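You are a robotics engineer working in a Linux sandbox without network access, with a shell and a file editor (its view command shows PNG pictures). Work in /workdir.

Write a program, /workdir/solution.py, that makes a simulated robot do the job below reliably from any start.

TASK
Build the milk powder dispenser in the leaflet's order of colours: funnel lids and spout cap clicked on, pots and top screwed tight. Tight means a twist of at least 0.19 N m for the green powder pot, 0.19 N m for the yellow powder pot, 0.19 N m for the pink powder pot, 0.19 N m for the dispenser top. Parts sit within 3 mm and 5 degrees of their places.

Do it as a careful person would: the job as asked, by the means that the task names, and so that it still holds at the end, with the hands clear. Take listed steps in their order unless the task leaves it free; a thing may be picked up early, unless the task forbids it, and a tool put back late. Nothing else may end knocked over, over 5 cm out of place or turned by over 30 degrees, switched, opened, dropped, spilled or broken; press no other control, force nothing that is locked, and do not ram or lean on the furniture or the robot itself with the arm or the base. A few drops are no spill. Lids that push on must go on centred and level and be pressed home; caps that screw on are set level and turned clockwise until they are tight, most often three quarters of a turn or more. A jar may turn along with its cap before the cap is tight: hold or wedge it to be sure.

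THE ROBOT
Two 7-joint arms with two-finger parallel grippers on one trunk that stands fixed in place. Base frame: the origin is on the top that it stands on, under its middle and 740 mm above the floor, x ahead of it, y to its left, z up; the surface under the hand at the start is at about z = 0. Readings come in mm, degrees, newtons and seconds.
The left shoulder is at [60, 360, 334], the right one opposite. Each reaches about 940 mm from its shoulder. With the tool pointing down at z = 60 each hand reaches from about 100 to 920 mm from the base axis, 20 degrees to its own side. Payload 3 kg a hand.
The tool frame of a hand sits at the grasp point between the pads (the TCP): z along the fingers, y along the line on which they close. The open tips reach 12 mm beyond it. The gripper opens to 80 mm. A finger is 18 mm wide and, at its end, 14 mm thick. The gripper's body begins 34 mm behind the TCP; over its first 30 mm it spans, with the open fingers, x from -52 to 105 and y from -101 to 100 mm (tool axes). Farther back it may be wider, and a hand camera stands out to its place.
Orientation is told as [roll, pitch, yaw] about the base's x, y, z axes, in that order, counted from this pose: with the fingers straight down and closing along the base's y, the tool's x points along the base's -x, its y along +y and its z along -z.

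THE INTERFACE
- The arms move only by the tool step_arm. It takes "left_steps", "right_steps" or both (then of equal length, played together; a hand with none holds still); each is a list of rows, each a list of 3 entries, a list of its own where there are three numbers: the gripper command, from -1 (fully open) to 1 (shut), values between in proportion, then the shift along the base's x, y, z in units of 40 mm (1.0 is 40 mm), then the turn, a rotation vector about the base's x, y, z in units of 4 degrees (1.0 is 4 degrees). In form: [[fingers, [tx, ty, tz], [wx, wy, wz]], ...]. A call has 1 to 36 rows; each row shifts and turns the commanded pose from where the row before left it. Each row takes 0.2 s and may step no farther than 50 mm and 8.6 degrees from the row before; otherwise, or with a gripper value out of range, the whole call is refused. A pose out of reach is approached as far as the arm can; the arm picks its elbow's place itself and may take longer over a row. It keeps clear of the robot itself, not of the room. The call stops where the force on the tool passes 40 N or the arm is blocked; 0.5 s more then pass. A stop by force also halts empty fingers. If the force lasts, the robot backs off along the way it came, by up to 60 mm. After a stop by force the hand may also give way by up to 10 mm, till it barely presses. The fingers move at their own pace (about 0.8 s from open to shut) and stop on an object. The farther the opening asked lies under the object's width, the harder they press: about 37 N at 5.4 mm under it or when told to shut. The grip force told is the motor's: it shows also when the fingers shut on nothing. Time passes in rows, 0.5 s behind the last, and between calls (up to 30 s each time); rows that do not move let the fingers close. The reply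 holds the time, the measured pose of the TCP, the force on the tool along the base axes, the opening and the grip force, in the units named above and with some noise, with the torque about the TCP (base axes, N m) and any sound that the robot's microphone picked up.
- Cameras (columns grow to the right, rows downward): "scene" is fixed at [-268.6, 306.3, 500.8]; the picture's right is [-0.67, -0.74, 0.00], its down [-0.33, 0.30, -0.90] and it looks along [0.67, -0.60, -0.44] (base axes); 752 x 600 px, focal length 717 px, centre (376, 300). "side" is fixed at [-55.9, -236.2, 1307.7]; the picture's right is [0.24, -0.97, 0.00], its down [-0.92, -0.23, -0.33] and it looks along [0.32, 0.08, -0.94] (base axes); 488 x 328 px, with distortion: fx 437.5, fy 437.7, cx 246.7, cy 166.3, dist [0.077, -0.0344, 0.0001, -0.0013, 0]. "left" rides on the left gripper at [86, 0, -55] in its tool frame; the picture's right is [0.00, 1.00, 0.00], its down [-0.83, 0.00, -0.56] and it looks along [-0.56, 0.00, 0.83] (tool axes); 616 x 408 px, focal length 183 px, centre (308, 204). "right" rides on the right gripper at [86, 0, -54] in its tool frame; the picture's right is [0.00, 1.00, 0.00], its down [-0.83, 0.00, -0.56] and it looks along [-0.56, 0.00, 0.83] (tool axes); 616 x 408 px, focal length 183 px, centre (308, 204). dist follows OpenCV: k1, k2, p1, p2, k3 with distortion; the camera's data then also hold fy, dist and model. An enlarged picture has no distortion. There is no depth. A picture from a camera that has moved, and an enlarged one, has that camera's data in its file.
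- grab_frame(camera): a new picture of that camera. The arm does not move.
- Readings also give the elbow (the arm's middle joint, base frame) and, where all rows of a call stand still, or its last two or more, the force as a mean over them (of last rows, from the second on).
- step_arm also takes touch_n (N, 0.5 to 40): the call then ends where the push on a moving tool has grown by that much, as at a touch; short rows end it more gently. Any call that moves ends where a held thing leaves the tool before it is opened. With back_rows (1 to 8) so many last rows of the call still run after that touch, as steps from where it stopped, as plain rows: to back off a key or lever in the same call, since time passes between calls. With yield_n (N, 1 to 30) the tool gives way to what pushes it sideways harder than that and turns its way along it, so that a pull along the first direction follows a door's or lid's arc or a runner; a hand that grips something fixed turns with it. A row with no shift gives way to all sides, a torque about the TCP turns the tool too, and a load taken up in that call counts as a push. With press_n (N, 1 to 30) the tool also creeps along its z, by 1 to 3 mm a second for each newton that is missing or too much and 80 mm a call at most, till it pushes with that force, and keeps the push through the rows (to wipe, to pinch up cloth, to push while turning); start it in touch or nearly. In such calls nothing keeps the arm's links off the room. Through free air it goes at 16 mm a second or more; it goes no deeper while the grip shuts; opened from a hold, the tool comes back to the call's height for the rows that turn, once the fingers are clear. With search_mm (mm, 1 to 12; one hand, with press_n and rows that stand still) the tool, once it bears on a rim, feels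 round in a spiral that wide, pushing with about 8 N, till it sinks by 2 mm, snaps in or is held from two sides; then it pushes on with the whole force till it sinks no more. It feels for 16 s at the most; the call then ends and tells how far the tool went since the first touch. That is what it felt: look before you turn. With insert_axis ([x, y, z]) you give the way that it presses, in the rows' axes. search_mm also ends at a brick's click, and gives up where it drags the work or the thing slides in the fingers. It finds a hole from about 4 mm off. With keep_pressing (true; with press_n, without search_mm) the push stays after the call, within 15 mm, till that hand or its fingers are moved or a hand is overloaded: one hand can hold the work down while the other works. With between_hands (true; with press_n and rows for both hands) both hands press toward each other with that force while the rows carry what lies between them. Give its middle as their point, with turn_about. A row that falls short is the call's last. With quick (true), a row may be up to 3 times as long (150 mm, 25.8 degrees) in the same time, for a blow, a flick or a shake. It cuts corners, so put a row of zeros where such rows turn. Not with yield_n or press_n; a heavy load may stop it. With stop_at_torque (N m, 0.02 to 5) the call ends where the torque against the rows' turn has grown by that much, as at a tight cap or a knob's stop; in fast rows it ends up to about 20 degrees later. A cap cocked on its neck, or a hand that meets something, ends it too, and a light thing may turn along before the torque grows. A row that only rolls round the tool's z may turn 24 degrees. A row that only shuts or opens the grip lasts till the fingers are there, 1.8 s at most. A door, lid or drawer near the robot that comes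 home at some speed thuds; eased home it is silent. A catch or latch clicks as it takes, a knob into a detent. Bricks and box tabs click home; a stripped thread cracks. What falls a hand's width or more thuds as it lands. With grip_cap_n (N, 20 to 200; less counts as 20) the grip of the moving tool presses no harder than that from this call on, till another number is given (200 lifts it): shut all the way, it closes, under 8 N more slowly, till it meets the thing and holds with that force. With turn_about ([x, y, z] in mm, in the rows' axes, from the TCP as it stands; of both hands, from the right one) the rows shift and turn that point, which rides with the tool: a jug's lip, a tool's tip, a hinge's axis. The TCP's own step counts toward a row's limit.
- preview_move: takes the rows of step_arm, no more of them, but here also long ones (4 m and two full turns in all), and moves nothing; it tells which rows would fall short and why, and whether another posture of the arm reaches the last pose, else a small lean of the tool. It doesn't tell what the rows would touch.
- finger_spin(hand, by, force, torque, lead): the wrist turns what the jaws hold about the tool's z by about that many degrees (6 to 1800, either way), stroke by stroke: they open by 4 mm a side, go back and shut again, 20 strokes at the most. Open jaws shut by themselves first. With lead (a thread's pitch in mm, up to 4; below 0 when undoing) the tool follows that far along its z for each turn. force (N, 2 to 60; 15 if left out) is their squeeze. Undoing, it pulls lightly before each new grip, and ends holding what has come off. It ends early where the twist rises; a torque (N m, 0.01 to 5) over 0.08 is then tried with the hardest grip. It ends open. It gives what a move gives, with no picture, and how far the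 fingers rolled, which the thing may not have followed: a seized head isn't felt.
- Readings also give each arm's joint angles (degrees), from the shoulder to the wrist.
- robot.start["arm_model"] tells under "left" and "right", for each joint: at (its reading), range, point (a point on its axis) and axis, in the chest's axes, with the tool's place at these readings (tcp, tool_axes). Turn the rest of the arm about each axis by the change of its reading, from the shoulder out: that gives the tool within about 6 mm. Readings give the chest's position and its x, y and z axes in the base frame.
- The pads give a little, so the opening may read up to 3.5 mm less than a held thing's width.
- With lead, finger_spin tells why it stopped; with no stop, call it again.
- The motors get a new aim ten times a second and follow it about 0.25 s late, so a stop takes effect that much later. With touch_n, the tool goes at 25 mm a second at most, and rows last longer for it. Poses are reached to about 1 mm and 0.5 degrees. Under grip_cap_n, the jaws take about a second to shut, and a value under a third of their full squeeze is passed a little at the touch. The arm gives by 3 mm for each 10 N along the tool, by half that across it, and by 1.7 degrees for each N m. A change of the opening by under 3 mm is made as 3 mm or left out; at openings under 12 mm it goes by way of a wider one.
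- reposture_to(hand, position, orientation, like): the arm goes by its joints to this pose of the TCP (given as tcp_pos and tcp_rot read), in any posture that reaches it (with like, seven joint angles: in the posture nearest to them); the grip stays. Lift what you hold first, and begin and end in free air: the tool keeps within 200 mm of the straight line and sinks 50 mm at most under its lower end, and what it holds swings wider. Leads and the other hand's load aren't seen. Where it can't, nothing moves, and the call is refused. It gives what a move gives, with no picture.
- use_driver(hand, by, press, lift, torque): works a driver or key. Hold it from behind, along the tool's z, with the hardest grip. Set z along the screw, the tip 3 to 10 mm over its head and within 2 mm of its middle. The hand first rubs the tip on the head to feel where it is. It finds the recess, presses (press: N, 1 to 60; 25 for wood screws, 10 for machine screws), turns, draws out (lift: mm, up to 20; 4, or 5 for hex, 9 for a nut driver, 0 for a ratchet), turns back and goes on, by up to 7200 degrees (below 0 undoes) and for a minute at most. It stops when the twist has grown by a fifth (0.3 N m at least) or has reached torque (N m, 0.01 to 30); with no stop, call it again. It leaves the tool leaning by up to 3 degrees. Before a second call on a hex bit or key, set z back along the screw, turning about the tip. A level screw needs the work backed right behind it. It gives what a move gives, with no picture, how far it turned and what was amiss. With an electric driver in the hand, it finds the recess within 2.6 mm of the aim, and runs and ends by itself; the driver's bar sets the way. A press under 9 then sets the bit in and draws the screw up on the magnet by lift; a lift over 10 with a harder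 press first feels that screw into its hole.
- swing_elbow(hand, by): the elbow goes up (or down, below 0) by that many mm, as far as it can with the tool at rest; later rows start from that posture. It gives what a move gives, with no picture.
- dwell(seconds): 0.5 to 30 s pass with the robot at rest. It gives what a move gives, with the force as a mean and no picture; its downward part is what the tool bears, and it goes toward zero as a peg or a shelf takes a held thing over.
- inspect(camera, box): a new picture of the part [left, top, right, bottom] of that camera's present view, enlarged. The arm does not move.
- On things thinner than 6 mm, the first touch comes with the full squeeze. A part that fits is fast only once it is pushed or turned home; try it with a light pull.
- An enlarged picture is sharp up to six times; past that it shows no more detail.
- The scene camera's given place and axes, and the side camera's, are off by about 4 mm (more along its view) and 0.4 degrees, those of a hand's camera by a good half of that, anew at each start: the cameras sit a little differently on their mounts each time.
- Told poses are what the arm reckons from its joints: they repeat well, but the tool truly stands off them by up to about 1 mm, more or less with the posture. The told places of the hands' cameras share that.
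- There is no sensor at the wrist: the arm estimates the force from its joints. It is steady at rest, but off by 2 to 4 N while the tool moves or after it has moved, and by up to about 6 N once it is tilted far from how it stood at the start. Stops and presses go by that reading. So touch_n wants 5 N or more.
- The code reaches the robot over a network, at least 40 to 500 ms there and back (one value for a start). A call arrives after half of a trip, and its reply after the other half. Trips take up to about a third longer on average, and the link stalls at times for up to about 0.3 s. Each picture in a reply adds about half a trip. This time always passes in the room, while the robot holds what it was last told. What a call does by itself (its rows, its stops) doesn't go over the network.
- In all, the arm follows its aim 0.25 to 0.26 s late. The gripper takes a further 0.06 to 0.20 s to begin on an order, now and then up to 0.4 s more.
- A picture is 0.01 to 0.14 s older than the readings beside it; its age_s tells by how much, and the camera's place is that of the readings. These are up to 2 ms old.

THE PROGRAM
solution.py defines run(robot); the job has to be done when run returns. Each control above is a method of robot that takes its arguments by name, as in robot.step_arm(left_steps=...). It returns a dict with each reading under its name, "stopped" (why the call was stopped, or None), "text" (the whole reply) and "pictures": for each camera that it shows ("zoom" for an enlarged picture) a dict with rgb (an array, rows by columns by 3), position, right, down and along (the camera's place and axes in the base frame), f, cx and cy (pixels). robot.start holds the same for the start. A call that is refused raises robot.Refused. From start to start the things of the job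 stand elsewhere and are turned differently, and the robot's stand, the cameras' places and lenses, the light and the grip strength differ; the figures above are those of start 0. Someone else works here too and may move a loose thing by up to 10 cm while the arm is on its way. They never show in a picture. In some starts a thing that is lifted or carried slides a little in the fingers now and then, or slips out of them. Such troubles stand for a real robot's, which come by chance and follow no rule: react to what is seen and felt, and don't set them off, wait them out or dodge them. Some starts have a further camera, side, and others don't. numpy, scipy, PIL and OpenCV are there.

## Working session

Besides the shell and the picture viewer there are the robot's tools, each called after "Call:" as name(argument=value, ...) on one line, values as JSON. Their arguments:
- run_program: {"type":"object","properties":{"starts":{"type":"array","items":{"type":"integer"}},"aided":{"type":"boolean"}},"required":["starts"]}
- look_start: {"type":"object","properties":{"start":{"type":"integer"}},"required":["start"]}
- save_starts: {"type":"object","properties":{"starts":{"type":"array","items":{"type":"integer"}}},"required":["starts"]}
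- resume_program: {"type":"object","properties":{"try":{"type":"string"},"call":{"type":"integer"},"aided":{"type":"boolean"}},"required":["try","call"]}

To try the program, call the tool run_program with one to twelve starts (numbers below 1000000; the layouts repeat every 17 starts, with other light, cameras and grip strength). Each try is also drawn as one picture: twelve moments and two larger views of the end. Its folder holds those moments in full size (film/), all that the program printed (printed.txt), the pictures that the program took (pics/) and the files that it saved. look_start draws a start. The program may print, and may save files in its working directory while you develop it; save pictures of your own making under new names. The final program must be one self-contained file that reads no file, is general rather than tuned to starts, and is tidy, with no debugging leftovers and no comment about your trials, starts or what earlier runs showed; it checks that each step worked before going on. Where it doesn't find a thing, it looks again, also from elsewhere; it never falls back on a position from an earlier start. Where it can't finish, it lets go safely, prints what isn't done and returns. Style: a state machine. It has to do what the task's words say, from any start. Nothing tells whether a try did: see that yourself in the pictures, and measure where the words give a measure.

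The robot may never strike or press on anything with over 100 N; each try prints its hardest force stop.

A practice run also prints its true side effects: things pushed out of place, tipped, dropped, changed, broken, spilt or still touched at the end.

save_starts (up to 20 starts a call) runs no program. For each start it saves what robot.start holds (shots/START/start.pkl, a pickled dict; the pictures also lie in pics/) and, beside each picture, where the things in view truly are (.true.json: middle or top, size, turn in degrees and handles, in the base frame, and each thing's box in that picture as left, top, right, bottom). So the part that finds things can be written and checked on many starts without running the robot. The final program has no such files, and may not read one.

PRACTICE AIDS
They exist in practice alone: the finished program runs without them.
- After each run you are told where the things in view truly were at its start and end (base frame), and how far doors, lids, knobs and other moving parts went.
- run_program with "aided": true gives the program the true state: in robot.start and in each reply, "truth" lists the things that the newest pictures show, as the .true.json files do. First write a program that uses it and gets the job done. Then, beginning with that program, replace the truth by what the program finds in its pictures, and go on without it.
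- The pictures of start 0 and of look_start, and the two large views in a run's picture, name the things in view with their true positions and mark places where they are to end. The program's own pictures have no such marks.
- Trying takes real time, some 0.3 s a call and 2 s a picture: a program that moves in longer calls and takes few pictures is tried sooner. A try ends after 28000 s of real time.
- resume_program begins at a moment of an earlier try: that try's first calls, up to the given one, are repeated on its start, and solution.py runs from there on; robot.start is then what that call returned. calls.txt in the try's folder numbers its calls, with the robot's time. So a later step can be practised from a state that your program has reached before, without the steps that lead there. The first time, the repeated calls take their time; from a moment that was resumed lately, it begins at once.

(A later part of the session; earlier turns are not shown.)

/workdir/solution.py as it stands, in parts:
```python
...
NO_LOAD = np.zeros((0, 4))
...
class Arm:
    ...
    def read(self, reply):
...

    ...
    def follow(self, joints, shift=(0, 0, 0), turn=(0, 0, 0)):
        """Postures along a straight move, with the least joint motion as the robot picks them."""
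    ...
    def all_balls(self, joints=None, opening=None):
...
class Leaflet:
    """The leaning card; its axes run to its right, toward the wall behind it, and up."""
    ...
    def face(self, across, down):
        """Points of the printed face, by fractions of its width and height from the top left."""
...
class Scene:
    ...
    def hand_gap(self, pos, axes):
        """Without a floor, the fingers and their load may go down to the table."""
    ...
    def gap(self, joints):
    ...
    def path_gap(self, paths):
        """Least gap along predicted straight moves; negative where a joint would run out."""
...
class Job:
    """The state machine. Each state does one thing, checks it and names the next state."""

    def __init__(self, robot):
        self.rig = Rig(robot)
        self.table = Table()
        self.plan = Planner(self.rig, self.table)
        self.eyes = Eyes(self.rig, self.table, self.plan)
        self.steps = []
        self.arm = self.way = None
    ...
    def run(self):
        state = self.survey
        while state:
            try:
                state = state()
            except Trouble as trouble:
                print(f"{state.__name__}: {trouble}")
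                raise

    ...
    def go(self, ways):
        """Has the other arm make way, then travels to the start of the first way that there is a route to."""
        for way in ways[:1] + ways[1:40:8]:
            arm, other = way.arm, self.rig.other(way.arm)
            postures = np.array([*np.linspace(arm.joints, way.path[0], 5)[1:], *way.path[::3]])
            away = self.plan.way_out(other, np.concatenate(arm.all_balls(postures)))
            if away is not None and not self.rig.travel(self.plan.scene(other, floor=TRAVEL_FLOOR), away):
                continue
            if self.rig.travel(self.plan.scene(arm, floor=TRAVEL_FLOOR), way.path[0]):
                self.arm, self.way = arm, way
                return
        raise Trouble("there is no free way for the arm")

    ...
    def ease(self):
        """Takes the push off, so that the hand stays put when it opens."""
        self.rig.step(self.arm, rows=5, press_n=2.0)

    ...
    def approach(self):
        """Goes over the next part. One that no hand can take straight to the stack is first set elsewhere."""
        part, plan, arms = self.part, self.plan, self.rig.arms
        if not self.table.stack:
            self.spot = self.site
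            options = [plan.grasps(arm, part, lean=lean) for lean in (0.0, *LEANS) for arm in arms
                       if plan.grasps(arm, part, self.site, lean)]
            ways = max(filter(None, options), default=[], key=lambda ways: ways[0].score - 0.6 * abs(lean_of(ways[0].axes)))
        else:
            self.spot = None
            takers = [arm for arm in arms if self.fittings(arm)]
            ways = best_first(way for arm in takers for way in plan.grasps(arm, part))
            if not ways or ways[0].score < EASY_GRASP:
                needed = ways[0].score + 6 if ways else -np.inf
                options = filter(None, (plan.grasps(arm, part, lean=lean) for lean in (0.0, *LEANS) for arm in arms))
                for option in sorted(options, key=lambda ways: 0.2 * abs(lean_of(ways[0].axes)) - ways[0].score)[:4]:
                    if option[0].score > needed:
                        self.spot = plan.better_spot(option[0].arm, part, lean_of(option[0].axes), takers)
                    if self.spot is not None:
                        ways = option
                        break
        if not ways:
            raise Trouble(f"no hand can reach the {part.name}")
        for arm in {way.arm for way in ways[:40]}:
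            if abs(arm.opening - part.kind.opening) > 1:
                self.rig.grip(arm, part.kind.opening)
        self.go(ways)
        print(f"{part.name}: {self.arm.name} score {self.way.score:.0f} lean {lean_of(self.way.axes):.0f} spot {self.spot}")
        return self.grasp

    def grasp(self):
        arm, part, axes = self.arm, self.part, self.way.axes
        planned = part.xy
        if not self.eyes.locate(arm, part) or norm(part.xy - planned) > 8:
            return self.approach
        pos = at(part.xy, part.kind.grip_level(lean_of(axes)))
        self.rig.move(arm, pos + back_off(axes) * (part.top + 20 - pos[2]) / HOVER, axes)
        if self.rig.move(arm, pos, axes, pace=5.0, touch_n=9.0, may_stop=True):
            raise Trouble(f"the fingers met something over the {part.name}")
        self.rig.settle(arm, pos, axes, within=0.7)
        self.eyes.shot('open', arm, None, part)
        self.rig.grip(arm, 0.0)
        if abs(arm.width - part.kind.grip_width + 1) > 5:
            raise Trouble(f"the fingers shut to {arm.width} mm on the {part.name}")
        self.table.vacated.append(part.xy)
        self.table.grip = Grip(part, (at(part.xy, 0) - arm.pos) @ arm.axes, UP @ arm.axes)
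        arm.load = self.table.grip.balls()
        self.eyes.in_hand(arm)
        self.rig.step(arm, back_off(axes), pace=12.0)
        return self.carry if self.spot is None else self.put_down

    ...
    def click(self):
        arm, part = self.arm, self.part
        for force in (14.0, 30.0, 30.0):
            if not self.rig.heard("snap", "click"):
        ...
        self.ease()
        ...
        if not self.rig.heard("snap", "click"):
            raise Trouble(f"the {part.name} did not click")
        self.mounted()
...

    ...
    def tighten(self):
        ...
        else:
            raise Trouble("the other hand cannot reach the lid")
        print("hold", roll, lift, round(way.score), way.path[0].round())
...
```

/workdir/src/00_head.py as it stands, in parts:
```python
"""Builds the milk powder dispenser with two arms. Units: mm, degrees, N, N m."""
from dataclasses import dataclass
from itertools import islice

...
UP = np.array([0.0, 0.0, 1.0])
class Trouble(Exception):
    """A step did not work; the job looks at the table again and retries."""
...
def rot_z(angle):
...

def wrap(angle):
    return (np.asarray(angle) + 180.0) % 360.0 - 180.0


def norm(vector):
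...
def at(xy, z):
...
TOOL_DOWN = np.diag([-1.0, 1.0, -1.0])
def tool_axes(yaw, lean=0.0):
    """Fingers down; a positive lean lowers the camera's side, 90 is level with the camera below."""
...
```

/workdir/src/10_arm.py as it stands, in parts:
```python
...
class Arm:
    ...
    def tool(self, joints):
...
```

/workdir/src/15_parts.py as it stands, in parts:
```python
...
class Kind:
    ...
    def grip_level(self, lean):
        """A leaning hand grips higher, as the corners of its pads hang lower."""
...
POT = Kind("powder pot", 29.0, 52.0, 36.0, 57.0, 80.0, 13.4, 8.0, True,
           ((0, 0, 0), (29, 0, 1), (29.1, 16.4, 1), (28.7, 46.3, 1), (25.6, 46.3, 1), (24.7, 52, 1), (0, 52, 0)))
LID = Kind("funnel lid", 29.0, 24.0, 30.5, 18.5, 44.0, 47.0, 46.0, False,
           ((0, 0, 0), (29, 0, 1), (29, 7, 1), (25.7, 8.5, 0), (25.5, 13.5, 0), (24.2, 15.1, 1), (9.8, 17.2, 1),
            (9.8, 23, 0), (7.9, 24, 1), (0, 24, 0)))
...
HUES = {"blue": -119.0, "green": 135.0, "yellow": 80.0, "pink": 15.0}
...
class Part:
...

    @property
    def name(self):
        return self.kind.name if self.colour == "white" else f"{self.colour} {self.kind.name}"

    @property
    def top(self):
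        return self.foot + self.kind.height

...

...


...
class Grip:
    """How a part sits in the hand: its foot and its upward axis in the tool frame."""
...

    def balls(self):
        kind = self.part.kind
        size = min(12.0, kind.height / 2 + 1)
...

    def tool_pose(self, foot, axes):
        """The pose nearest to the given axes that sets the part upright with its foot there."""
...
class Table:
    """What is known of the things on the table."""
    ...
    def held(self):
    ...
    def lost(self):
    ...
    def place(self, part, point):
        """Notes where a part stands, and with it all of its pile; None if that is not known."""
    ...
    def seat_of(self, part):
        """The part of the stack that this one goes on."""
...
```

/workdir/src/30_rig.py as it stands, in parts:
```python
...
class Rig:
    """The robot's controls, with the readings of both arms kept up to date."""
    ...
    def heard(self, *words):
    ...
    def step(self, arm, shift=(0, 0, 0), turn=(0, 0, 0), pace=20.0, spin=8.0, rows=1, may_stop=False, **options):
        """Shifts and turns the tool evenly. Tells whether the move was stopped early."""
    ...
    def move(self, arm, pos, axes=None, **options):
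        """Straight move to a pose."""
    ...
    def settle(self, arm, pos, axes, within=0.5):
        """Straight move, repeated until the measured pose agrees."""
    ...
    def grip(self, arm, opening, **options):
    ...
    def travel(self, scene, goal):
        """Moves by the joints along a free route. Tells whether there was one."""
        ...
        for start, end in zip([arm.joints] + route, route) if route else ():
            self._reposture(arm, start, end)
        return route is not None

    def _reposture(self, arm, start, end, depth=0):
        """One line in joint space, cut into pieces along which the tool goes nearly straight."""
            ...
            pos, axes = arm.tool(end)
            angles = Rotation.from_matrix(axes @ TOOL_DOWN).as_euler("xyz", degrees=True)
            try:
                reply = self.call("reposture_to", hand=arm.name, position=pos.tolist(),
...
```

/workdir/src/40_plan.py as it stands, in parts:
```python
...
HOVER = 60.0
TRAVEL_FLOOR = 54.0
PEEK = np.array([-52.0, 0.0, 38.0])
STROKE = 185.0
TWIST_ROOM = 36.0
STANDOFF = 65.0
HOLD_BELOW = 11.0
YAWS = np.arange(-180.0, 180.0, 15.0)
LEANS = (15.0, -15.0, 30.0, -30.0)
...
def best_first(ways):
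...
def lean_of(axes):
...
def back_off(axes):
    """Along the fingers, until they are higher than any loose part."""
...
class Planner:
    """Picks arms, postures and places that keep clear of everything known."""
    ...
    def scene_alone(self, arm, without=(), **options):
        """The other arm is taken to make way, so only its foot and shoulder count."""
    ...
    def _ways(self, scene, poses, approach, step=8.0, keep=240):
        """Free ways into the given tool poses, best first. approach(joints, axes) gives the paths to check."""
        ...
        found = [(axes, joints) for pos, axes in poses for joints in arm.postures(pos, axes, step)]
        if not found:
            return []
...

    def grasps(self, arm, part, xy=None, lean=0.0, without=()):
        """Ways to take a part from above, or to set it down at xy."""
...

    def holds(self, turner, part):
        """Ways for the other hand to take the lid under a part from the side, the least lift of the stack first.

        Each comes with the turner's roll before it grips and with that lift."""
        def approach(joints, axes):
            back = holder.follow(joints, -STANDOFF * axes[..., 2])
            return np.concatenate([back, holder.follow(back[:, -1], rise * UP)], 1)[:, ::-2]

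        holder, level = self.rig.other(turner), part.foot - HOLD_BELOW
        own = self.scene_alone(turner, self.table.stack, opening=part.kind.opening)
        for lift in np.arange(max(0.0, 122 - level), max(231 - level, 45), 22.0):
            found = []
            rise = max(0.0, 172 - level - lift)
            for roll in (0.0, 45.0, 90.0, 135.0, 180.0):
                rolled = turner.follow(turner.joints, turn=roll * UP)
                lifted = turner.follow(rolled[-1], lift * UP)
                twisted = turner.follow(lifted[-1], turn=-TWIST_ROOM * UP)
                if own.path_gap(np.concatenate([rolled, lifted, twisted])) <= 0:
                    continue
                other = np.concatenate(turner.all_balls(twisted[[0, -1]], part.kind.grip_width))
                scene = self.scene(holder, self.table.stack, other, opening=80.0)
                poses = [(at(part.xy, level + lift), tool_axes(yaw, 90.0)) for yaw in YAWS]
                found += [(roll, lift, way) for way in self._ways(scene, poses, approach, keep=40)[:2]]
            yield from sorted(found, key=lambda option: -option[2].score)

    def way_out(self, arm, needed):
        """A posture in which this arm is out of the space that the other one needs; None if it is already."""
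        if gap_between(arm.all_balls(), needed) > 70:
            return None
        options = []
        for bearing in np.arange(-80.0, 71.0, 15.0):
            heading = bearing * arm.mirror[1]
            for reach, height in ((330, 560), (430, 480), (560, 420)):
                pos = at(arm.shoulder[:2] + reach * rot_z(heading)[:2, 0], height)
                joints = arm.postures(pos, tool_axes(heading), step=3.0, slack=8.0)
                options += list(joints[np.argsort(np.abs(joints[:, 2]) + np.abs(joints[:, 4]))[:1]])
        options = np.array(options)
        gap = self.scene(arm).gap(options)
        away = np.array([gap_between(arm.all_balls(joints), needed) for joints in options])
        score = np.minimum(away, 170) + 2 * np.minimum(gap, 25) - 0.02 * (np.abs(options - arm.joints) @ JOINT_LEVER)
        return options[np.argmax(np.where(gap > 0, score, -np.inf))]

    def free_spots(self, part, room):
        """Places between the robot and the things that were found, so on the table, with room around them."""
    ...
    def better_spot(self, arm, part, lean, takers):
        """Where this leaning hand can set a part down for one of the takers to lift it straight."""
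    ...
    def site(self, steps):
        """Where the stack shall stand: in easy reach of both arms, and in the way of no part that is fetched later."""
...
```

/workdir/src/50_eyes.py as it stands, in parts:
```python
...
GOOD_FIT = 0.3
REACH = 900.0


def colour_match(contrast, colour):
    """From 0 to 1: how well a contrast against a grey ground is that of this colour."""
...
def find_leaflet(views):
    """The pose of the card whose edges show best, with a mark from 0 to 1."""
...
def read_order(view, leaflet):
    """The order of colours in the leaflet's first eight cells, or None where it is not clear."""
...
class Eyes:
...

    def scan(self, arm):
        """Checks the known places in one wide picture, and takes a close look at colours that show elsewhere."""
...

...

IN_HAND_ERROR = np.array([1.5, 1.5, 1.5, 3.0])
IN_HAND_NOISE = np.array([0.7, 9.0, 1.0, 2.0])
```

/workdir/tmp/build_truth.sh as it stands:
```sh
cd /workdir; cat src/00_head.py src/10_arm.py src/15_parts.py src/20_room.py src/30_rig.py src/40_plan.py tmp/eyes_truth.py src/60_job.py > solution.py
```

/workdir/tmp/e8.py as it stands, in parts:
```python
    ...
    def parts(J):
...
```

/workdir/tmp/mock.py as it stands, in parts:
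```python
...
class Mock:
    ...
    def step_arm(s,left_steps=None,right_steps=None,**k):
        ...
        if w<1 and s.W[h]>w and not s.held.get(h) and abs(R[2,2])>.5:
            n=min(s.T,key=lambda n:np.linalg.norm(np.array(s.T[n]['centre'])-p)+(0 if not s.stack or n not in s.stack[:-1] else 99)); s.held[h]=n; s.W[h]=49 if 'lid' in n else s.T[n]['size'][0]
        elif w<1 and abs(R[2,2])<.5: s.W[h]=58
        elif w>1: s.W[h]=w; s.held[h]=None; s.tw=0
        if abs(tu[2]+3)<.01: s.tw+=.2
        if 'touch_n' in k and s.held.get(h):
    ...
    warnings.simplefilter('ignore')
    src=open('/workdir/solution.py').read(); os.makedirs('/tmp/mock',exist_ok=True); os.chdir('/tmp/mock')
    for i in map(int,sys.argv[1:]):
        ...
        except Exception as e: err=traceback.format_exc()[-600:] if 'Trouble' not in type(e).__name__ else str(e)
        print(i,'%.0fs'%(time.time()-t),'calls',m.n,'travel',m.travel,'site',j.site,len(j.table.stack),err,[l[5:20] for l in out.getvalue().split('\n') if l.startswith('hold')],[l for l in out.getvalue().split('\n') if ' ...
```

```bash
cd /workdir && python3 - <<'E'
p='src/40_plan.py'; s=open(p).read()
a=s.index('    def holds(self'); b=s.index('    def way_out(self')
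s=s[:a]+'''    def holds(self, turner, part):
        """Ways for the other hand to take the lid under a part from the side, the least lift of the stack first.

        Each comes with the turner's roll before it grips and with that lift. The holder waits clear of the
        turner and above the loose parts until the stack is lifted."""
        def approach(joints, axes):
            back = holder.follow(joints, -STANDOFF * axes[..., 2])
            wait = holder.follow(back[:, -1], rise * UP - farther * axes[..., 2])
            return np.concatenate([back[:, :-1:2], wait[:, :-1:2], wait[:, -1:]], 1)[:, ::-1]

        holder, level = self.rig.other(turner), part.foot - HOLD_BELOW
        own = self.scene_alone(turner, self.table.stack, opening=part.kind.opening)
        for lift in np.arange(max(0.0, 122 - level), max(231 - level, 45), 22.0):
            found = []
            rise = max(0.0, 172 - level - lift)
            poses = [(at(part.xy, level + lift), tool_axes(yaw, 90.0)) for yaw in YAWS]
            for roll in (0.0, 45.0, 90.0, 135.0, 180.0):
                rolled = turner.follow(turner.joints, turn=roll * UP)
                lifted = turner.follow(rolled[-1], lift * UP)
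                twisted = turner.follow(lifted[-1], turn=-TWIST_ROOM * UP)
                if own.path_gap(np.concatenate([rolled, lifted, twisted])) <= 0:
                    continue
                other = np.concatenate(turner.all_balls(twisted[[0, -1]], part.kind.grip_width))
                scene = self.scene(holder, self.table.stack, other, opening=80.0)
                before = self.scene(holder, (), np.concatenate(turner.all_balls(lifted[::3])), opening=80.0)
                for farther in (0.0, 40.0, 80.0):
                    ways = self._ways(scene, poses, approach, keep=40)
                    clear = [way for way in ways[:12] if before.gap(way.path[:1])[0] > 2]
                    if clear or not ways:
                        found += [(roll, lift, way) for way in clear[:2]]
                        break
            yield from sorted(found, key=lambda option: -option[2].score)

    def lookouts(self, arm, xy, yaw):
        return self._ways(self.scene_alone(arm), [(at(xy, LOOKOUT_HEIGHT), tool_axes(yaw))],
                          lambda joints, axes: joints[:, None], step=4.0)

    def rolls(self, arm, part):
        """Ways to hover over a part with room for half a turn of the hand."""
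        poses = [(at(part.xy, POT.grip_height + HOVER), tool_axes(yaw)) for yaw in YAWS[::2]]
        return self._ways(self.scene_alone(arm), poses, lambda joints, axes: arm.follow(joints, turn=-180 * UP)[:, ::2])

'''+s[b:]
s=s.replace('TRAVEL_FLOOR = 54.0\n','TRAVEL_FLOOR = 54.0\nLOOKOUT_HEIGHT = 480.0\n')
open(p,'w').write(s)
p='src/30_rig.py'; s=open(p).read()
s=s.replace('''            angles = Rotation.from_matrix(axes @ TOOL_DOWN).as_euler("xyz", degrees=True)
''','''            angles = angles_of(axes @ TOOL_DOWN)
''')
s=s.replace("self._reposture(","self.reposture(").replace("def _reposture(","def reposture(")
open(p,'w').write(s)
p='src/00_head.py'; s=open(p).read()
s=s.replace('''def wrap(angle):''','''def angles_of(matrix):
    """Roll, pitch and yaw."""
    yaw = np.degrees(np.arctan2(matrix[1, 0], matrix[0, 0]))
    rest = rot_z(-yaw) @ matrix
    return np.r_[np.degrees(np.arctan2([-rest[1, 2], -rest[2, 0]], [rest[1, 1], rest[0, 0]])), yaw]


def wrap(angle):''')
open(p,'w').write(s)
p='src/50_eyes.py'; s=open(p).read()
s=s.replace('''

IN_HAND_ERROR = np.array([1.5, 1.5, 1.5, 3.0])
IN_HAND_NOISE = np.array([0.7, 9.0, 1.0, 2.0])
''','')
s=s.replace('''REACH = 900.0
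''','''REACH = 900.0
IN_HAND_ERROR = np.array([1.5, 1.5, 1.5, 3.0])
IN_HAND_NOISE = np.array([0.7, 9.0, 1.0, 2.0])
''')
s=s.replace('''    def scan(self, arm):''','''    def read_leaflet(self):
        """Finds the leaflet and gives its order of colours, or None."""
        views = [self.view(arm) for arm in self.rig.arms]
        leaflet, mark = find_leaflet(views)
        self.note("leaflet", leaflet, mark)
        if mark < 0.45:
            return None
        middle = leaflet.face(0.5, 0.45)
        for arm in sorted(self.rig.arms, key=lambda arm: norm(arm.pos - middle)):
            order = read_order(self.view(arm, middle, 220.0), leaflet)
            if order:
                self.table.leaflet = leaflet
                return order
        return None

    def scan(self, arm):''')
open(p,'w').write(s)
E
cat > src/60_job.py <<'E'


# ----------------------------------------------------------------------- job

TWIST_AIMED = 0.42
EASY_GRASP = 2.0
TRIES = 7
LOOKOUTS = (("right", (400, -330), 0), ("left", (350, 90), 0), ("left", (350, 90), -150), ("right", (400, -330), 120),
            ("left", (280, 200), 180), ("right", (280, -150), 180), ("right", (350, -400), -90), ("left", (300, 150), 90),
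            ("left", (400, -100), -60), ("right", (300, -50), 45))


class Job:
    """The state machine. Each state does one thing, checks it and names the next state."""

    def __init__(self, robot):
        self.rig = Rig(robot)
        self.table = Table()
        self.plan = Planner(self.rig, self.table)
        self.eyes = Eyes(self.rig, self.table)
        self.steps = list(self.table.parts)
        self.fast = []
        self.uncalibrated = list(self.rig.arms)
        self.arm = self.rig.arms[0]
        self.way = self.hold = self.spot = None
        self.troubles = Counter()

    @property
    def part(self):
        """The part that is being worked on."""
        return self.steps[len(self.fast)]

    def run(self):
        state = self.take_stand
        while state:
            try:
                state = state()
            except Trouble as trouble:
                print(f"{state.__name__}: {trouble}")
                self.troubles[len(self.fast)] += 1
                state = self.recover if self.troubles[len(self.fast)] <= TRIES else self.give_up

    # -- shared moves

    def go(self, ways):
        """Has the other arm make way, then travels to the start of the first way that there is a route to."""
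        for way in ways[:1] + ways[1:40:8]:
            arm, other = way.arm, self.rig.other(way.arm)
            postures = np.array([*np.linspace(arm.joints, way.path[0], 5)[1:], *way.path[::3]])
            away = self.plan.way_out(other, np.concatenate(arm.all_balls(postures)))
            if away is not None and not self.rig.travel(self.plan.scene(other, floor=TRAVEL_FLOOR), away):
                continue
            if self.rig.travel(self.plan.scene(arm, floor=TRAVEL_FLOOR), way.path[0]):
                self.way = way
                return arm
        raise Trouble("there is no free way for the arm")

    def open_for(self, ways, part):
        for arm in self.rig.arms:
            if any(way.arm is arm for way in ways[:40]) and abs(arm.opening - part.kind.opening) > 1:
                self.rig.grip(arm, part.kind.opening)

    def reach_down(self, part, pos, axes):
        """Brings the open fingers round a part, by touch for the last stretch."""
        arm = self.arm
        self.rig.move(arm, pos + back_off(axes) * (part.top + 20 - pos[2]) / HOVER, axes)
        if self.rig.move(arm, pos, axes, pace=5.0, touch_n=9.0, may_stop=True):
            raise Trouble(f"the fingers met something over the {part.name}")
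        self.rig.settle(arm, pos, axes, within=0.7)

    def take(self, part):
        arm = self.arm
        self.rig.grip(arm, 0.0)
        if abs(arm.width - part.kind.grip_width) > 5:
            raise Trouble(f"the fingers shut to {arm.width} mm on the {part.name}")
        self.table.grip = Grip(part, (at(part.xy, part.foot) - arm.pos) @ arm.axes, UP @ arm.axes)
        arm.load = self.table.grip.balls()

    def check_grip(self, fresh=False):
        if not self.eyes.in_hand(self.arm, fresh):
            raise Trouble(f"the {self.table.held.name} does not show in the fingers")

    def held_foot(self):
        return self.arm.pos + self.arm.axes @ self.table.grip.foot

    def let_go(self):
        part = self.table.held
        self.table.place(part, self.held_foot())
        self.arm.load, self.table.grip = NO_LOAD, None
        self.rig.grip(self.arm, part.kind.opening)

    def ease(self):
        """Takes the push off, so that the hand stays put when it opens."""
        self.rig.step(self.arm, rows=5, press_n=2.0)

    def lower(self, depth):
        """Down until it touches. Tells whether it did."""
        return self.rig.step(self.arm, -depth * UP, pace=1.0, touch_n=6.0, may_stop=True)

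    def set_down(self):
        """Lowers what is held until it stands on the table, and lets go."""
        height = self.held_foot()[2] - self.table.held.foot
        if height > 12:
            self.rig.step(self.arm, (10 - height) * UP, pace=10.0)
        self.lower(min(height, 12.0) + 6)
        self.let_go()

    def release_hold(self):
        holder, way = self.hold.arm, self.hold
        self.rig.grip(holder, 80.0)
        standoff = way.path[-1 - len(way.path[-1:-5:-1]) + 1]
        self.rig.reposture(holder, holder.joints, standoff)
        self.rig.reposture(holder, standoff, way.path[0])
        self.hold = None

    def fittings(self, arm):
        seat = self.table.seat_of(self.part)
        return self.plan.fittings(arm, self.part, seat.xy, seat.foot + self.part.kind.lands)

    # -- states that look

    def take_stand(self):
        for arm in self.rig.arms:
            self.rig.step(arm, (LOOKOUT_HEIGHT - arm.pos[2]) * UP, pace=35.0)
        for arm, (_, xy, _) in zip(self.rig.arms, LOOKOUTS):
            self.rig.move(arm, at(xy, LOOKOUT_HEIGHT), pace=35.0)
        return self.read_leaflet

    def read_leaflet(self):
        for turn in (0.0, 40.0, -80.0):
            for arm in self.rig.arms if turn else ():
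                self.rig.step(arm, turn=turn * UP, spin=20.0)
            order = self.eyes.read_leaflet()
            if order:
                self.steps[:8] = [self.table.part(kind, colour) for colour in order for kind in (POT, LID)]
                return self.decide
        raise Trouble("the leaflet cannot be read")

    def search(self):
        for name, xy, yaw in LOOKOUTS:
            ways = self.plan.lookouts(self.rig.arms[name == "left"], xy, yaw)
            if ways:
                self.eyes.scan(self.go(ways))
            if not self.table.lost():
                return self.decide
        raise Trouble("not found: " + ", ".join(part.name for part in self.table.lost()))

    def calibrate(self):
        """Looks at one part from three sides, to learn where the hand's camera truly sits."""
        arm = self.uncalibrated[0]
        marks = [part for part in self.table.parts if part.kind in (POT, LID)]
        marks.sort(key=lambda part: abs(norm(part.xy - arm.shoulder[:2]) - 480))
        for part in marks[self.troubles[0] % 3:]:
            ways = self.plan.rolls(arm, part)
            if ways and ways[0].score > 8:
                self.go(ways)
                self.eyes.scan(arm)
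                break
        else:
            raise Trouble(f"there is no room to turn the {arm.name} hand over a part")
        if part.xy is None or norm(part.xy - arm.pos[:2]) > 25:
            return self.decide
        sightings = []
        for turn in (0.0, -90.0, -90.0):
            if turn:
                self.rig.step(arm, turn=turn * UP, spin=20.0)
            sightings.append((self.eyes.measure(arm, part), arm.axes))
        if any(foot is None for foot, _ in sightings) or not self.eyes.calibrate(arm, sightings):
            raise Trouble(f"the looks at the {part.name} disagree")
        self.uncalibrated.remove(arm)
        return self.decide

    def decide(self):
        if self.table.leaflet is None:
            return self.read_leaflet
        if self.table.lost():
            return self.search
        if self.uncalibrated:
            return self.calibrate
        if self.table.held:
            return self.carry if self.spot is None else self.put_down
        if len(self.fast) == len(self.steps):
            return self.finish
        if self.part in self.table.stack:
            return self.regrip
        return self.approach if self.table.stack else self.choose_site

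    # -- states that fetch

    def choose_site(self):
        self.spot = self.plan.site(self.steps)
        if norm(self.spot - self.part.xy) > 1:
            return self.approach
        self.table.stack.append(self.part)
        self.fast.append(self.part)
        return self.decide

    def approach(self):
        """Goes over the next part. One that no hand can take straight to the stack is first set elsewhere."""
        part, plan, arms = self.part, self.plan, self.rig.arms
        if not self.table.stack:
            options = [plan.grasps(arm, part, lean=lean) for lean in (0.0, *LEANS) for arm in arms
                       if plan.grasps(arm, part, self.spot, lean)]
            ways = max(filter(None, options), default=[], key=lambda ways: ways[0].score - 0.6 * abs(lean_of(ways[0].axes)))
        else:
            self.spot = None
            takers = [arm for arm in arms if self.fittings(arm)]
            ways = best_first(way for arm in takers for way in plan.grasps(arm, part))
            if not ways or ways[0].score < EASY_GRASP:
                needed = ways[0].score + 6 if ways else -np.inf
                options = filter(None, (plan.grasps(arm, part, lean=lean) for lean in (0.0, *LEANS) for arm in arms))
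                for option in sorted(options, key=lambda ways: 0.2 * abs(lean_of(ways[0].axes)) - ways[0].score)[:4]:
                    if option[0].score > needed:
                        self.spot = plan.better_spot(option[0].arm, part, lean_of(option[0].axes), takers)
                    if self.spot is not None:
                        ways = option
                        break
        if not ways:
            raise Trouble(f"no hand can reach the {part.name}")
        self.open_for(ways, part)
        self.arm = self.go(ways)
        return self.grasp

    def grasp(self):
        arm, part, axes = self.arm, self.part, self.way.axes
        planned = part.xy
        self.eyes.scan(arm)
        if self.table.lost() or norm(part.xy - planned) > 12:
            return self.decide
        if not self.eyes.locate(arm, part):
            self.table.place(part, None)
            raise Trouble(f"the {part.name} is not where it was")
        pos = at(part.xy, part.kind.grip_level(lean_of(axes)))
        if self.plan.scene(arm, [part]).hand_gap(pos, axes) < -2:
            raise Trouble(f"there is less room round the {part.name} than it seemed")
        self.reach_down(part, pos, axes)
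        self.take(part)
        self.table.vacated.append(part.xy)
        self.check_grip(fresh=True)
        self.rig.step(arm, back_off(axes), pace=12.0)
        return self.decide

    def put_down(self):
        arm, part = self.arm, self.part
        self.go(self.plan.grasps(arm, part, self.spot, lean_of(self.table.grip.axes)))
        self.check_grip()
        pos, axes = self.table.grip.tool_pose(at(self.spot, 0), self.way.axes)
        self.rig.move(arm, pos + 8 * UP, axes, pace=12.0)
        self.set_down()
        self.rig.step(arm, back_off(arm.axes))
        if not self.table.stack:
            self.table.stack.append(part)
            self.fast.append(part)
        return self.decide

    def carry(self):
        self.go(self.fittings(self.arm))
        return self.set_on

    # -- states that fit

    def set_on(self):
        arm, part = self.arm, self.part
        seat = self.table.seat_of(part)
        planned = seat.xy
        self.check_grip()
        if not self.eyes.locate(arm, seat) or norm(seat.xy - planned) > 12:
            self.table.place(seat, None)
            self.eyes.scan(arm)
            raise Trouble("the stack is not where it was")
        lands = seat.foot + part.kind.lands
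        pos, axes = self.table.grip.tool_pose(at(seat.xy, lands), self.way.axes)
        self.rig.move(arm, pos + (self.table.stack[-1].top + 8 - lands) * UP, axes, pace=12.0)
        self.rig.settle(arm, pos + 9 * UP, axes)
        self.rig.sounds.clear()
        touched = self.lower(14.0)
        above = self.held_foot()[2] - lands
        self.eyes.note("landed", part, above + part.kind.lands, touched)
        if above > 3.0:
            raise Trouble(f"the {part.name} sits {above:.1f} mm too high")
        return self.start_thread if part.kind.screws else self.click

    def mounted(self):
        part = self.part
        part.foot = self.table.seat_of(part).foot + part.kind.seats
        self.table.stack.append(part)

    def click(self):
        arm, part = self.arm, self.part
        for force in (14.0, 30.0, 30.0):
            if not self.rig.heard("snap", "click"):
                self.rig.step(arm, rows=8, press_n=force, may_stop=True)
        self.ease()
        self.eyes.note("pressed", part, self.held_foot()[2] - self.table.seat_of(part).foot, self.rig.sounds)
        if not self.rig.heard("snap", "click"):
            raise Trouble(f"the {part.name} did not click")
        self.mounted()
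        self.fast.append(part)
        self.let_go()
        return self.withdraw

    def stroke(self, press):
        """Turns the held part clockwise under a push. Tells how far it sank."""
        height = self.arm.pos[2]
        self.rig.step(self.arm, turn=-STROKE * UP, press_n=press)
        self.ease()
        self.eyes.note("stroke", self.part, height - self.arm.pos[2], self.rig.sounds)
        return height - self.arm.pos[2]

    def start_thread(self):
        if self.stroke(12.0) < 0.9:
            raise Trouble(f"the thread of the {self.part.name} did not take")
        self.mounted()
        self.let_go()
        self.rig.step(self.arm, turn=STROKE * UP, spin=20.0)
        return self.screw

    def screw(self):
        """Two more strokes run the thread down; the stack turns along once it is home."""
        for press in (12.0, 24.0):
            if press > 12:
                self.rig.step(self.arm, turn=STROKE * UP, spin=20.0)
            self.take(self.part)
            self.stroke(press)
            self.let_go()
        return self.tighten

    def tighten(self):
        """The other hand holds the lid below and feels the twist; a low stack is lifted for it."""
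        arm, part, rig = self.arm, self.part, self.rig
        holder, rolled = rig.other(arm), 0.0
        if holder.opening < 80:
            rig.grip(holder, 80.0)
        for roll, lift, way in list(islice(self.plan.holds(arm, part), 4)):
            if roll != rolled:
                rig.step(arm, turn=(roll - rolled) * UP, spin=20.0)
                rolled = roll
            if rig.travel(self.plan.scene(holder, floor=TRAVEL_FLOOR), way.path[0]):
                break
        else:
            raise Trouble("the other hand cannot reach the lid")
        self.eyes.note("hold", roll, lift, way.score, way.path[0])
        self.take(part)
        if lift:
            self.check_grip(fresh=True)
            rig.step(arm, lift * UP, pace=10.0)
            self.check_grip()
        pos, self.hold = self.held_foot() - HOLD_BELOW * UP, way
        rig.move(holder, pos - STANDOFF * way.axes[:, 2], way.axes, pace=12.0)
        rig.move(holder, pos, way.axes, pace=8.0)
        rig.settle(holder, pos, way.axes, within=0.7)
        rig.grip(holder, 0.0)
        rest, twist = holder.moment[2], 0.0
        for _ in range(int(TWIST_ROOM / 2)):
            rig.step(arm, turn=-2 * UP)
            twist = rest - holder.moment[2]
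            self.eyes.note("twist", twist)
            if twist >= TWIST_AIMED:
                self.fast.append(part)
                break
        self.eyes.note("twisted", part, holder.width, holder.force, arm.force, rig.sounds)
        self.release_hold()
        if lift:
            self.set_down()
        else:
            self.let_go()
        if part not in self.fast:
            raise Trouble(f"the {part.name} took a twist of only {twist:.2f} N m")
        return self.withdraw

    def regrip(self):
        """Goes back to a part that is on its thread but not yet tight."""
        part = self.part
        ways = best_first(way for arm in self.rig.arms for way in self.fittings(arm))
        self.open_for(ways, part)
        arm = self.arm = self.go(ways)
        if not self.eyes.locate(arm, part):
            self.table.place(part, None)
            raise Trouble("the stack is not where it was")
        self.reach_down(part, at(part.xy, part.foot + part.kind.grip_height), self.way.axes)
        return self.screw

    def withdraw(self):
        top = self.table.stack[-1]
        self.rig.step(self.arm, HOVER * UP)
        if not self.eyes.locate(self.arm, top):
            self.table.place(top, None)
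            raise Trouble("the stack does not stand as it should")
        return self.decide

    # -- states that end or mend

    def come_clear(self):
        """Brings both hands back to free air. A loose part stays in the hand if it is still there."""
        arm, table = self.arm, self.table
        if self.hold:
            self.release_hold()
        if table.held and arm.width < table.held.kind.grip_width - 9:
            table.place(table.held, None)
            arm.load, table.grip = NO_LOAD, None
        if table.held in table.stack:
            self.set_down()
        if not table.held and arm.opening < 40:
            self.rig.grip(arm, 80.0)
        if lean_of(arm.axes) < 45 and self.plan.scene(arm, floor=TRAVEL_FLOOR).hand_gap(arm.pos, arm.axes) < 0:
            self.rig.step(arm, back_off(arm.axes), pace=12.0)

    def recover(self):
        self.come_clear()
        return self.decide

    def finish(self):
        print("The dispenser is built.")

    def give_up(self):
        try:
            self.come_clear()
            if self.table.held:
                spots = self.plan.free_spots(self.part, 20.0)
                self.spot = spots[np.argmin(norm(spots - self.arm.pos[:2]))]
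                self.put_down()
        except Trouble as trouble:
            print(f"give_up: {trouble}")
        print("Not done: " + ", ".join(part.name for part in self.steps if part not in self.fast))


def run(robot):
    Job(robot).run()
E
python3 - <<'E'
p='/workdir/src/00_head.py'; s=open(p).read()
s=s.replace("from dataclasses import dataclass\n","from collections import Counter\nfrom dataclasses import dataclass\n")
open(p,'w').write(s)
p='/workdir/src/60_job.py'; s=open(p).read()
s=s.replace('''        standoff = way.path[-1 - len(way.path[-1:-5:-1]) + 1]
        self.rig.reposture(holder, holder.joints, standoff)
        self.rig.reposture(holder, standoff, way.path[0])
''','''        for joints in self.retreat[::-1]:
            self.rig.reposture(holder, holder.joints, joints)
''')
s=s.replace('''        holder, way = self.hold.arm, self.hold
''','''        """The holder goes back by the postures that it came by."""
        holder = self.rig.other(self.arm)
''')
s=s.replace("        self.hold = None\n","        self.retreat = []\n")
s=s.replace("        self.way = self.hold = self.spot = None\n","        self.way = self.spot = None\n        self.retreat = []\n")
s=s.replace('''        pos, self.hold = self.held_foot() - HOLD_BELOW * UP, way
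        rig.move(holder, pos - STANDOFF * way.axes[:, 2], way.axes, pace=12.0)
        rig.move(holder, pos, way.axes, pace=8.0)
''','''        pos = self.held_foot() - HOLD_BELOW * UP
        for back in (STANDOFF, 0.0):
            self.retreat.append(holder.joints)
            rig.move(holder, pos - back * way.axes[:, 2], way.axes, pace=10.0)
''')
s=s.replace("        if self.hold:\n","        if self.retreat:\n")
s=s.replace("lean_of(self.table.grip.axes)","self.table.grip.lean")
open(p,'w').write(s)
p='/workdir/src/15_parts.py'; s=open(p).read()
s=s.replace('''    def balls(self):
        kind = self.part.kind''','''    @property
    def lean(self):
        """The lean of the hand at which the part is upright."""
        return np.degrees(np.arcsin(-self.up[0]))

    def balls(self):
        kind = self.part.kind''')
open(p,'w').write(s)
E
cat > tmp/dev.py <<'E'


import pickle, time, traceback
np.set_printoptions(precision=2, suppress=True, linewidth=220)
class DevEyes(Eyes):
    """Logs against the truth (where there is one) and saves the pictures."""
    def __init__(self, rig, table):
        super().__init__(rig, table)
        self.T = {}; self.n = 0; self.calls = 0
        self.take(rig.robot.start)
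        call = rig.call
        def spy(control, **k):
            self.calls += 1
            r = call(control, **k); self.take(r); self.last = r
            extra = [l for l in r['text'].split('\n') if 'heard' in l or 'reach' in l or 'left the' in l or 'slid' in l or 'slip' in l]
            if extra and control != 'inspect': print('   call', self.calls, control, [e[:200] for e in extra])
            return r
        rig.call = spy
    def take(self, r):
        for t in r.get('truth', []):
            o = self.T.get(t['name'])
            if o and not self.table.held and t['name'] not in [p.name for p in self.table.stack] and norm(np.subtract(t['centre'], o['centre'])) > 3: print('   TRUTH MOVED', t['name'], o['centre'], t['centre'], t['tilt'])
            self.T[t['name']] = t
    def view(self, arm, point=None, size=50.0, loaded=True):
        v = super().view(arm, point, size, loaded); self.arm = arm
        c = self.last['pictures']['zoom' if point is not None else arm.name]
        d = dict(c); d['rgb'] = cv2.imencode('.png', c['rgb'])[1]; self.n += 1; g = self.table.grip
        pickle.dump(dict(tag=traceback.extract_stack(limit=2)[0].name, arm=arm.name, cam=d, eye=v.eye, blockers=v.blockers, part=None, point=point, truth=dict(self.T), pos=arm.pos, axes=arm.axes,
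                         stack=[p.name for p in self.table.stack], held=g and (g.part.name, g.foot, g.up), known={p.name: p.xy for p in self.table.parts}, leaflet=self.table.leaflet and (self.table.leaflet.middle, self.table.leaflet.yaw), call=self.calls), open(f'shot_{self.n:03d}.pkl', 'wb'))
        return v
    def err(self, part, xy):
        t = self.T.get(part.name)
        return 'no truth' if t is None or xy is None else xy[:2] - t['centre'][:2]
    def scan(self, arm):
        before = {p: p.xy for p in self.table.parts}; n = self.n + 1
        super().scan(arm)
        print(f'  scan #{n} {arm.name}', *[f'{p.name[:3]}{p.kind.name[-3:]} {"LOST" if p.xy is None else np.round(self.err(p, p.xy)) if self.T else p.xy.round()}' for p in self.table.parts if p.xy is not before[p]])
    def note(self, what, *a):
        if what == 'candidate': print(f'    cand #{self.n}', a[0].name, a[1].round(), a[2])
        elif what == 'measure': print(f'  measure #{self.n}', a[0].name, self.arm.name, 'err', self.err(a[0], a[1]), 'z %.1f q %.2f' % (a[1][2], a[2]), 'tilt', self.T.get(a[0].name, {}).get('tilt'))
        elif what == 'in_hand':
            g = self.table.grip; t = self.T.get(a[0].name); arm = self.arm
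            true = t and (np.array(t['centre']) - arm.pos - arm.axes @ (g.foot + g.up * a[0].kind.height / 2)) @ (arm.axes @ TOOL_DOWN if abs(g.lean) < 9 else arm.axes)
            print(f'  in_hand #{self.n}', a[0].name, a[1] - (0 if a[3] else self.bias), 'q %.2f' % a[2], 'fresh' if a[3] else '', 'true', true, t and t['tilt'], 'w', arm.width)
        elif what == 'twist': print('      twist %.2f' % a[0])
        elif what in ('pressed', 'twisted') and self.T:
            self.rig.call('grab_frame', camera='scene'); part = a[0]
            seat = self.table.seat_of(part); x, b, c = self.T[part.name], self.T[seat.name], self.T[self.table.stack[0].name]
            print(' ', what, part.name, *a[1:], 'true z', x['foot_top_z'][0] - b['foot_top_z'][0], 'rel', (x['yaw'] - b['yaw']) % 360, 'base', c['centre'], c['tilt'])
        else: print(' ', what, *[x.name if isinstance(x, Part) else round(x, 2) if isinstance(x, float) else x for x in a])
Eyes = DevEyes
def run(robot):
    job = Job(robot); go = job.go
    def spy(ways):
        arm = go(ways); print(f'[{job.eyes.calls}] {traceback.extract_stack(limit=2)[0].name} {job.part.name if len(job.fast) < 10 else ""} {arm.name} score {job.way.score:.0f} lean {lean_of(job.way.axes):.0f} spot {job.spot}'); return arm
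    job.go = spy
    job.run()
E
cat > tmp/eyes_truth.py <<'E'


class TruthEyes:
    def __init__(self, rig, table):
        self.rig, self.table = rig, table; self.log = []
    @property
    def T(self): return self.rig.robot.T
    def read_leaflet(self):
        L = self.T['dispenser leaflet']; self.table.leaflet = Leaflet(np.array(L['centre'][:2]) - 5.5 * rot_z(L['yaw'])[:2, 1], L['yaw']); return list(HUES)
    def scan(self, arm):
        for p in self.table.parts:
            if p is not self.table.held: p.xy = np.array(self.T[p.name]['centre'][:2])
    def measure(self, arm, part): return at(part.xy, 0)
    def calibrate(self, arm, s): return True
    def locate(self, arm, part):
        self.table.place(part, self.T[part.name]['centre']); return True
    def in_hand(self, arm, fresh=False): return True
    def note(self, what, *a):
        if what == 'hold': print('hold %d/%d/%d' % a[:3])
Eyes = TruthEyes
E
cat > tmp/build.sh <<'E'
cd /workdir; cat src/*.py > tmp/core.py; cat tmp/core.py $@ > solution.py
E
python3 - <<'E'
p='/workdir/tmp/mock.py'; s=open(p).read()
s=s.replace("src=open('/workdir/solution.py').read()","src=''.join(open(f).read() for f in sorted(glob.glob('/workdir/src/*.py'))+['/workdir/tmp/eyes_truth.py'])")
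s=s.replace("s.W[h]=49 if 'lid' in n","s.W[h]=18.5 if 'lid' in n").replace("if abs(tu[2]+3)<.01","if abs(tu[2]+2)<.01")
a=s.index("        print(i,'%.0fs'")
s=s[:a]+"""        print(i,'%.0fs'%(time.time()-t),'calls',m.n,'travel',m.travel,'site',j.table.parts[0].xy.round(),len(j.fast),err,[l[:90] for l in out.getvalue().split('\\n')[:-1]],flush=True)
"""
open(p,'w').write(s)
E
python3 - <<'E'
exec(open('/workdir/src/00_head.py').read())
for a in ([10,20,30],[0,90,40],[0,-90,-130],[170,89.9999,10]):
    m=Rotation.from_euler('xyz',a,degrees=True).as_matrix(); b=angles_of(m); print(b,np.abs(Rotation.from_euler('xyz',b,degrees=True).as_matrix()-m).max())
print(np.degrees(np.arcsin(-tool_axes(0,20)[2][0])))
E
OPENBLAS_NUM_THREADS=1 python3 tmp/mock.py 0 1 5 & OPENBLAS_NUM_THREADS=1 python3 tmp/mock.py 9 11 12; wait
```

```text
[10. 20. 30.] 5.551115123125783e-17
[16.30993247 90.         56.30993247] 0.0
[  32.89727103  -90.         -162.89727103] 1.6653345369377348e-16
[170.      89.9999  10.    ] 4.440892098500626e-16
20.0
0 25s calls 286 travel 82 site [ 484. -239.] 10  ['hold 90/101/11', 'hold 90/25/1', 'hold 90/0/13', 'hold 90/0/4', 'The dispenser is built.']
9 39s calls 315 travel 91 site [380. -80.] 10  ['hold 45/101/9', 'hold 180/25/1', 'hold 180/0/4', 'hold 135/0/7', 'The dispenser is built.']
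1 39s calls 315 travel 95 site [320. -80.] 10  ['hold 180/101/4', 'hold 180/47/-1', 'hold 45/0/9', 'hold 180/0/4', 'The dispenser is built.']
11 31s calls 306 travel 82 site [ 480. -220.] 10  ['hold 90/101/11', 'hold 90/25/1', 'hold 45/0/12', 'hold 90/0/5', 'The dispenser is built.']
12 44s calls 321 travel 99 site [360. -20.] 10  ['hold 180/101/-3', 'hold 180/25/-1', 'hold 180/0/14', 'hold 45/0/2', 'The dispenser is built.']
5 59s calls 317 travel 95 site [260.   1.] 10  ['hold 180/123/-3', 'hold 135/25/-15', 'hold 45/0/-1', 'hold 180/0/2', 'The dispenser is built.']
```

```bash
cd /workdir && python3 - <<'E'
p='/workdir/src/60_job.py'; s=open(p).read()
s=s.replace('''        for joints in self.retreat[::-1]:
            self.rig.reposture(holder, holder.joints, joints)
        self.retreat = []
''','''        while self.retreat:
            joints = self.retreat.pop()
            try:
                self.rig.move(holder, *holder.tool(joints), pace=12.0)
            except Trouble:
                self.rig.reposture(holder, holder.joints, joints)
''')
s=s.replace('''        """The holder goes back by the postures that it came by."""''','''        """The holder opens and goes back the way it came."""''')
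open(p,'w').write(s)
E
cat > tmp/e11.py <<'E'

Job.choose_site = lambda self: print('survey done', {a.name: self.eyes.mount[a] for a in self.rig.arms}, {p.name: self.eyes.err(p, p.xy) for p in self.table.parts})
E
sh tmp/build.sh tmp/dev.py tmp/e11.py
```

```text
(no output)
```

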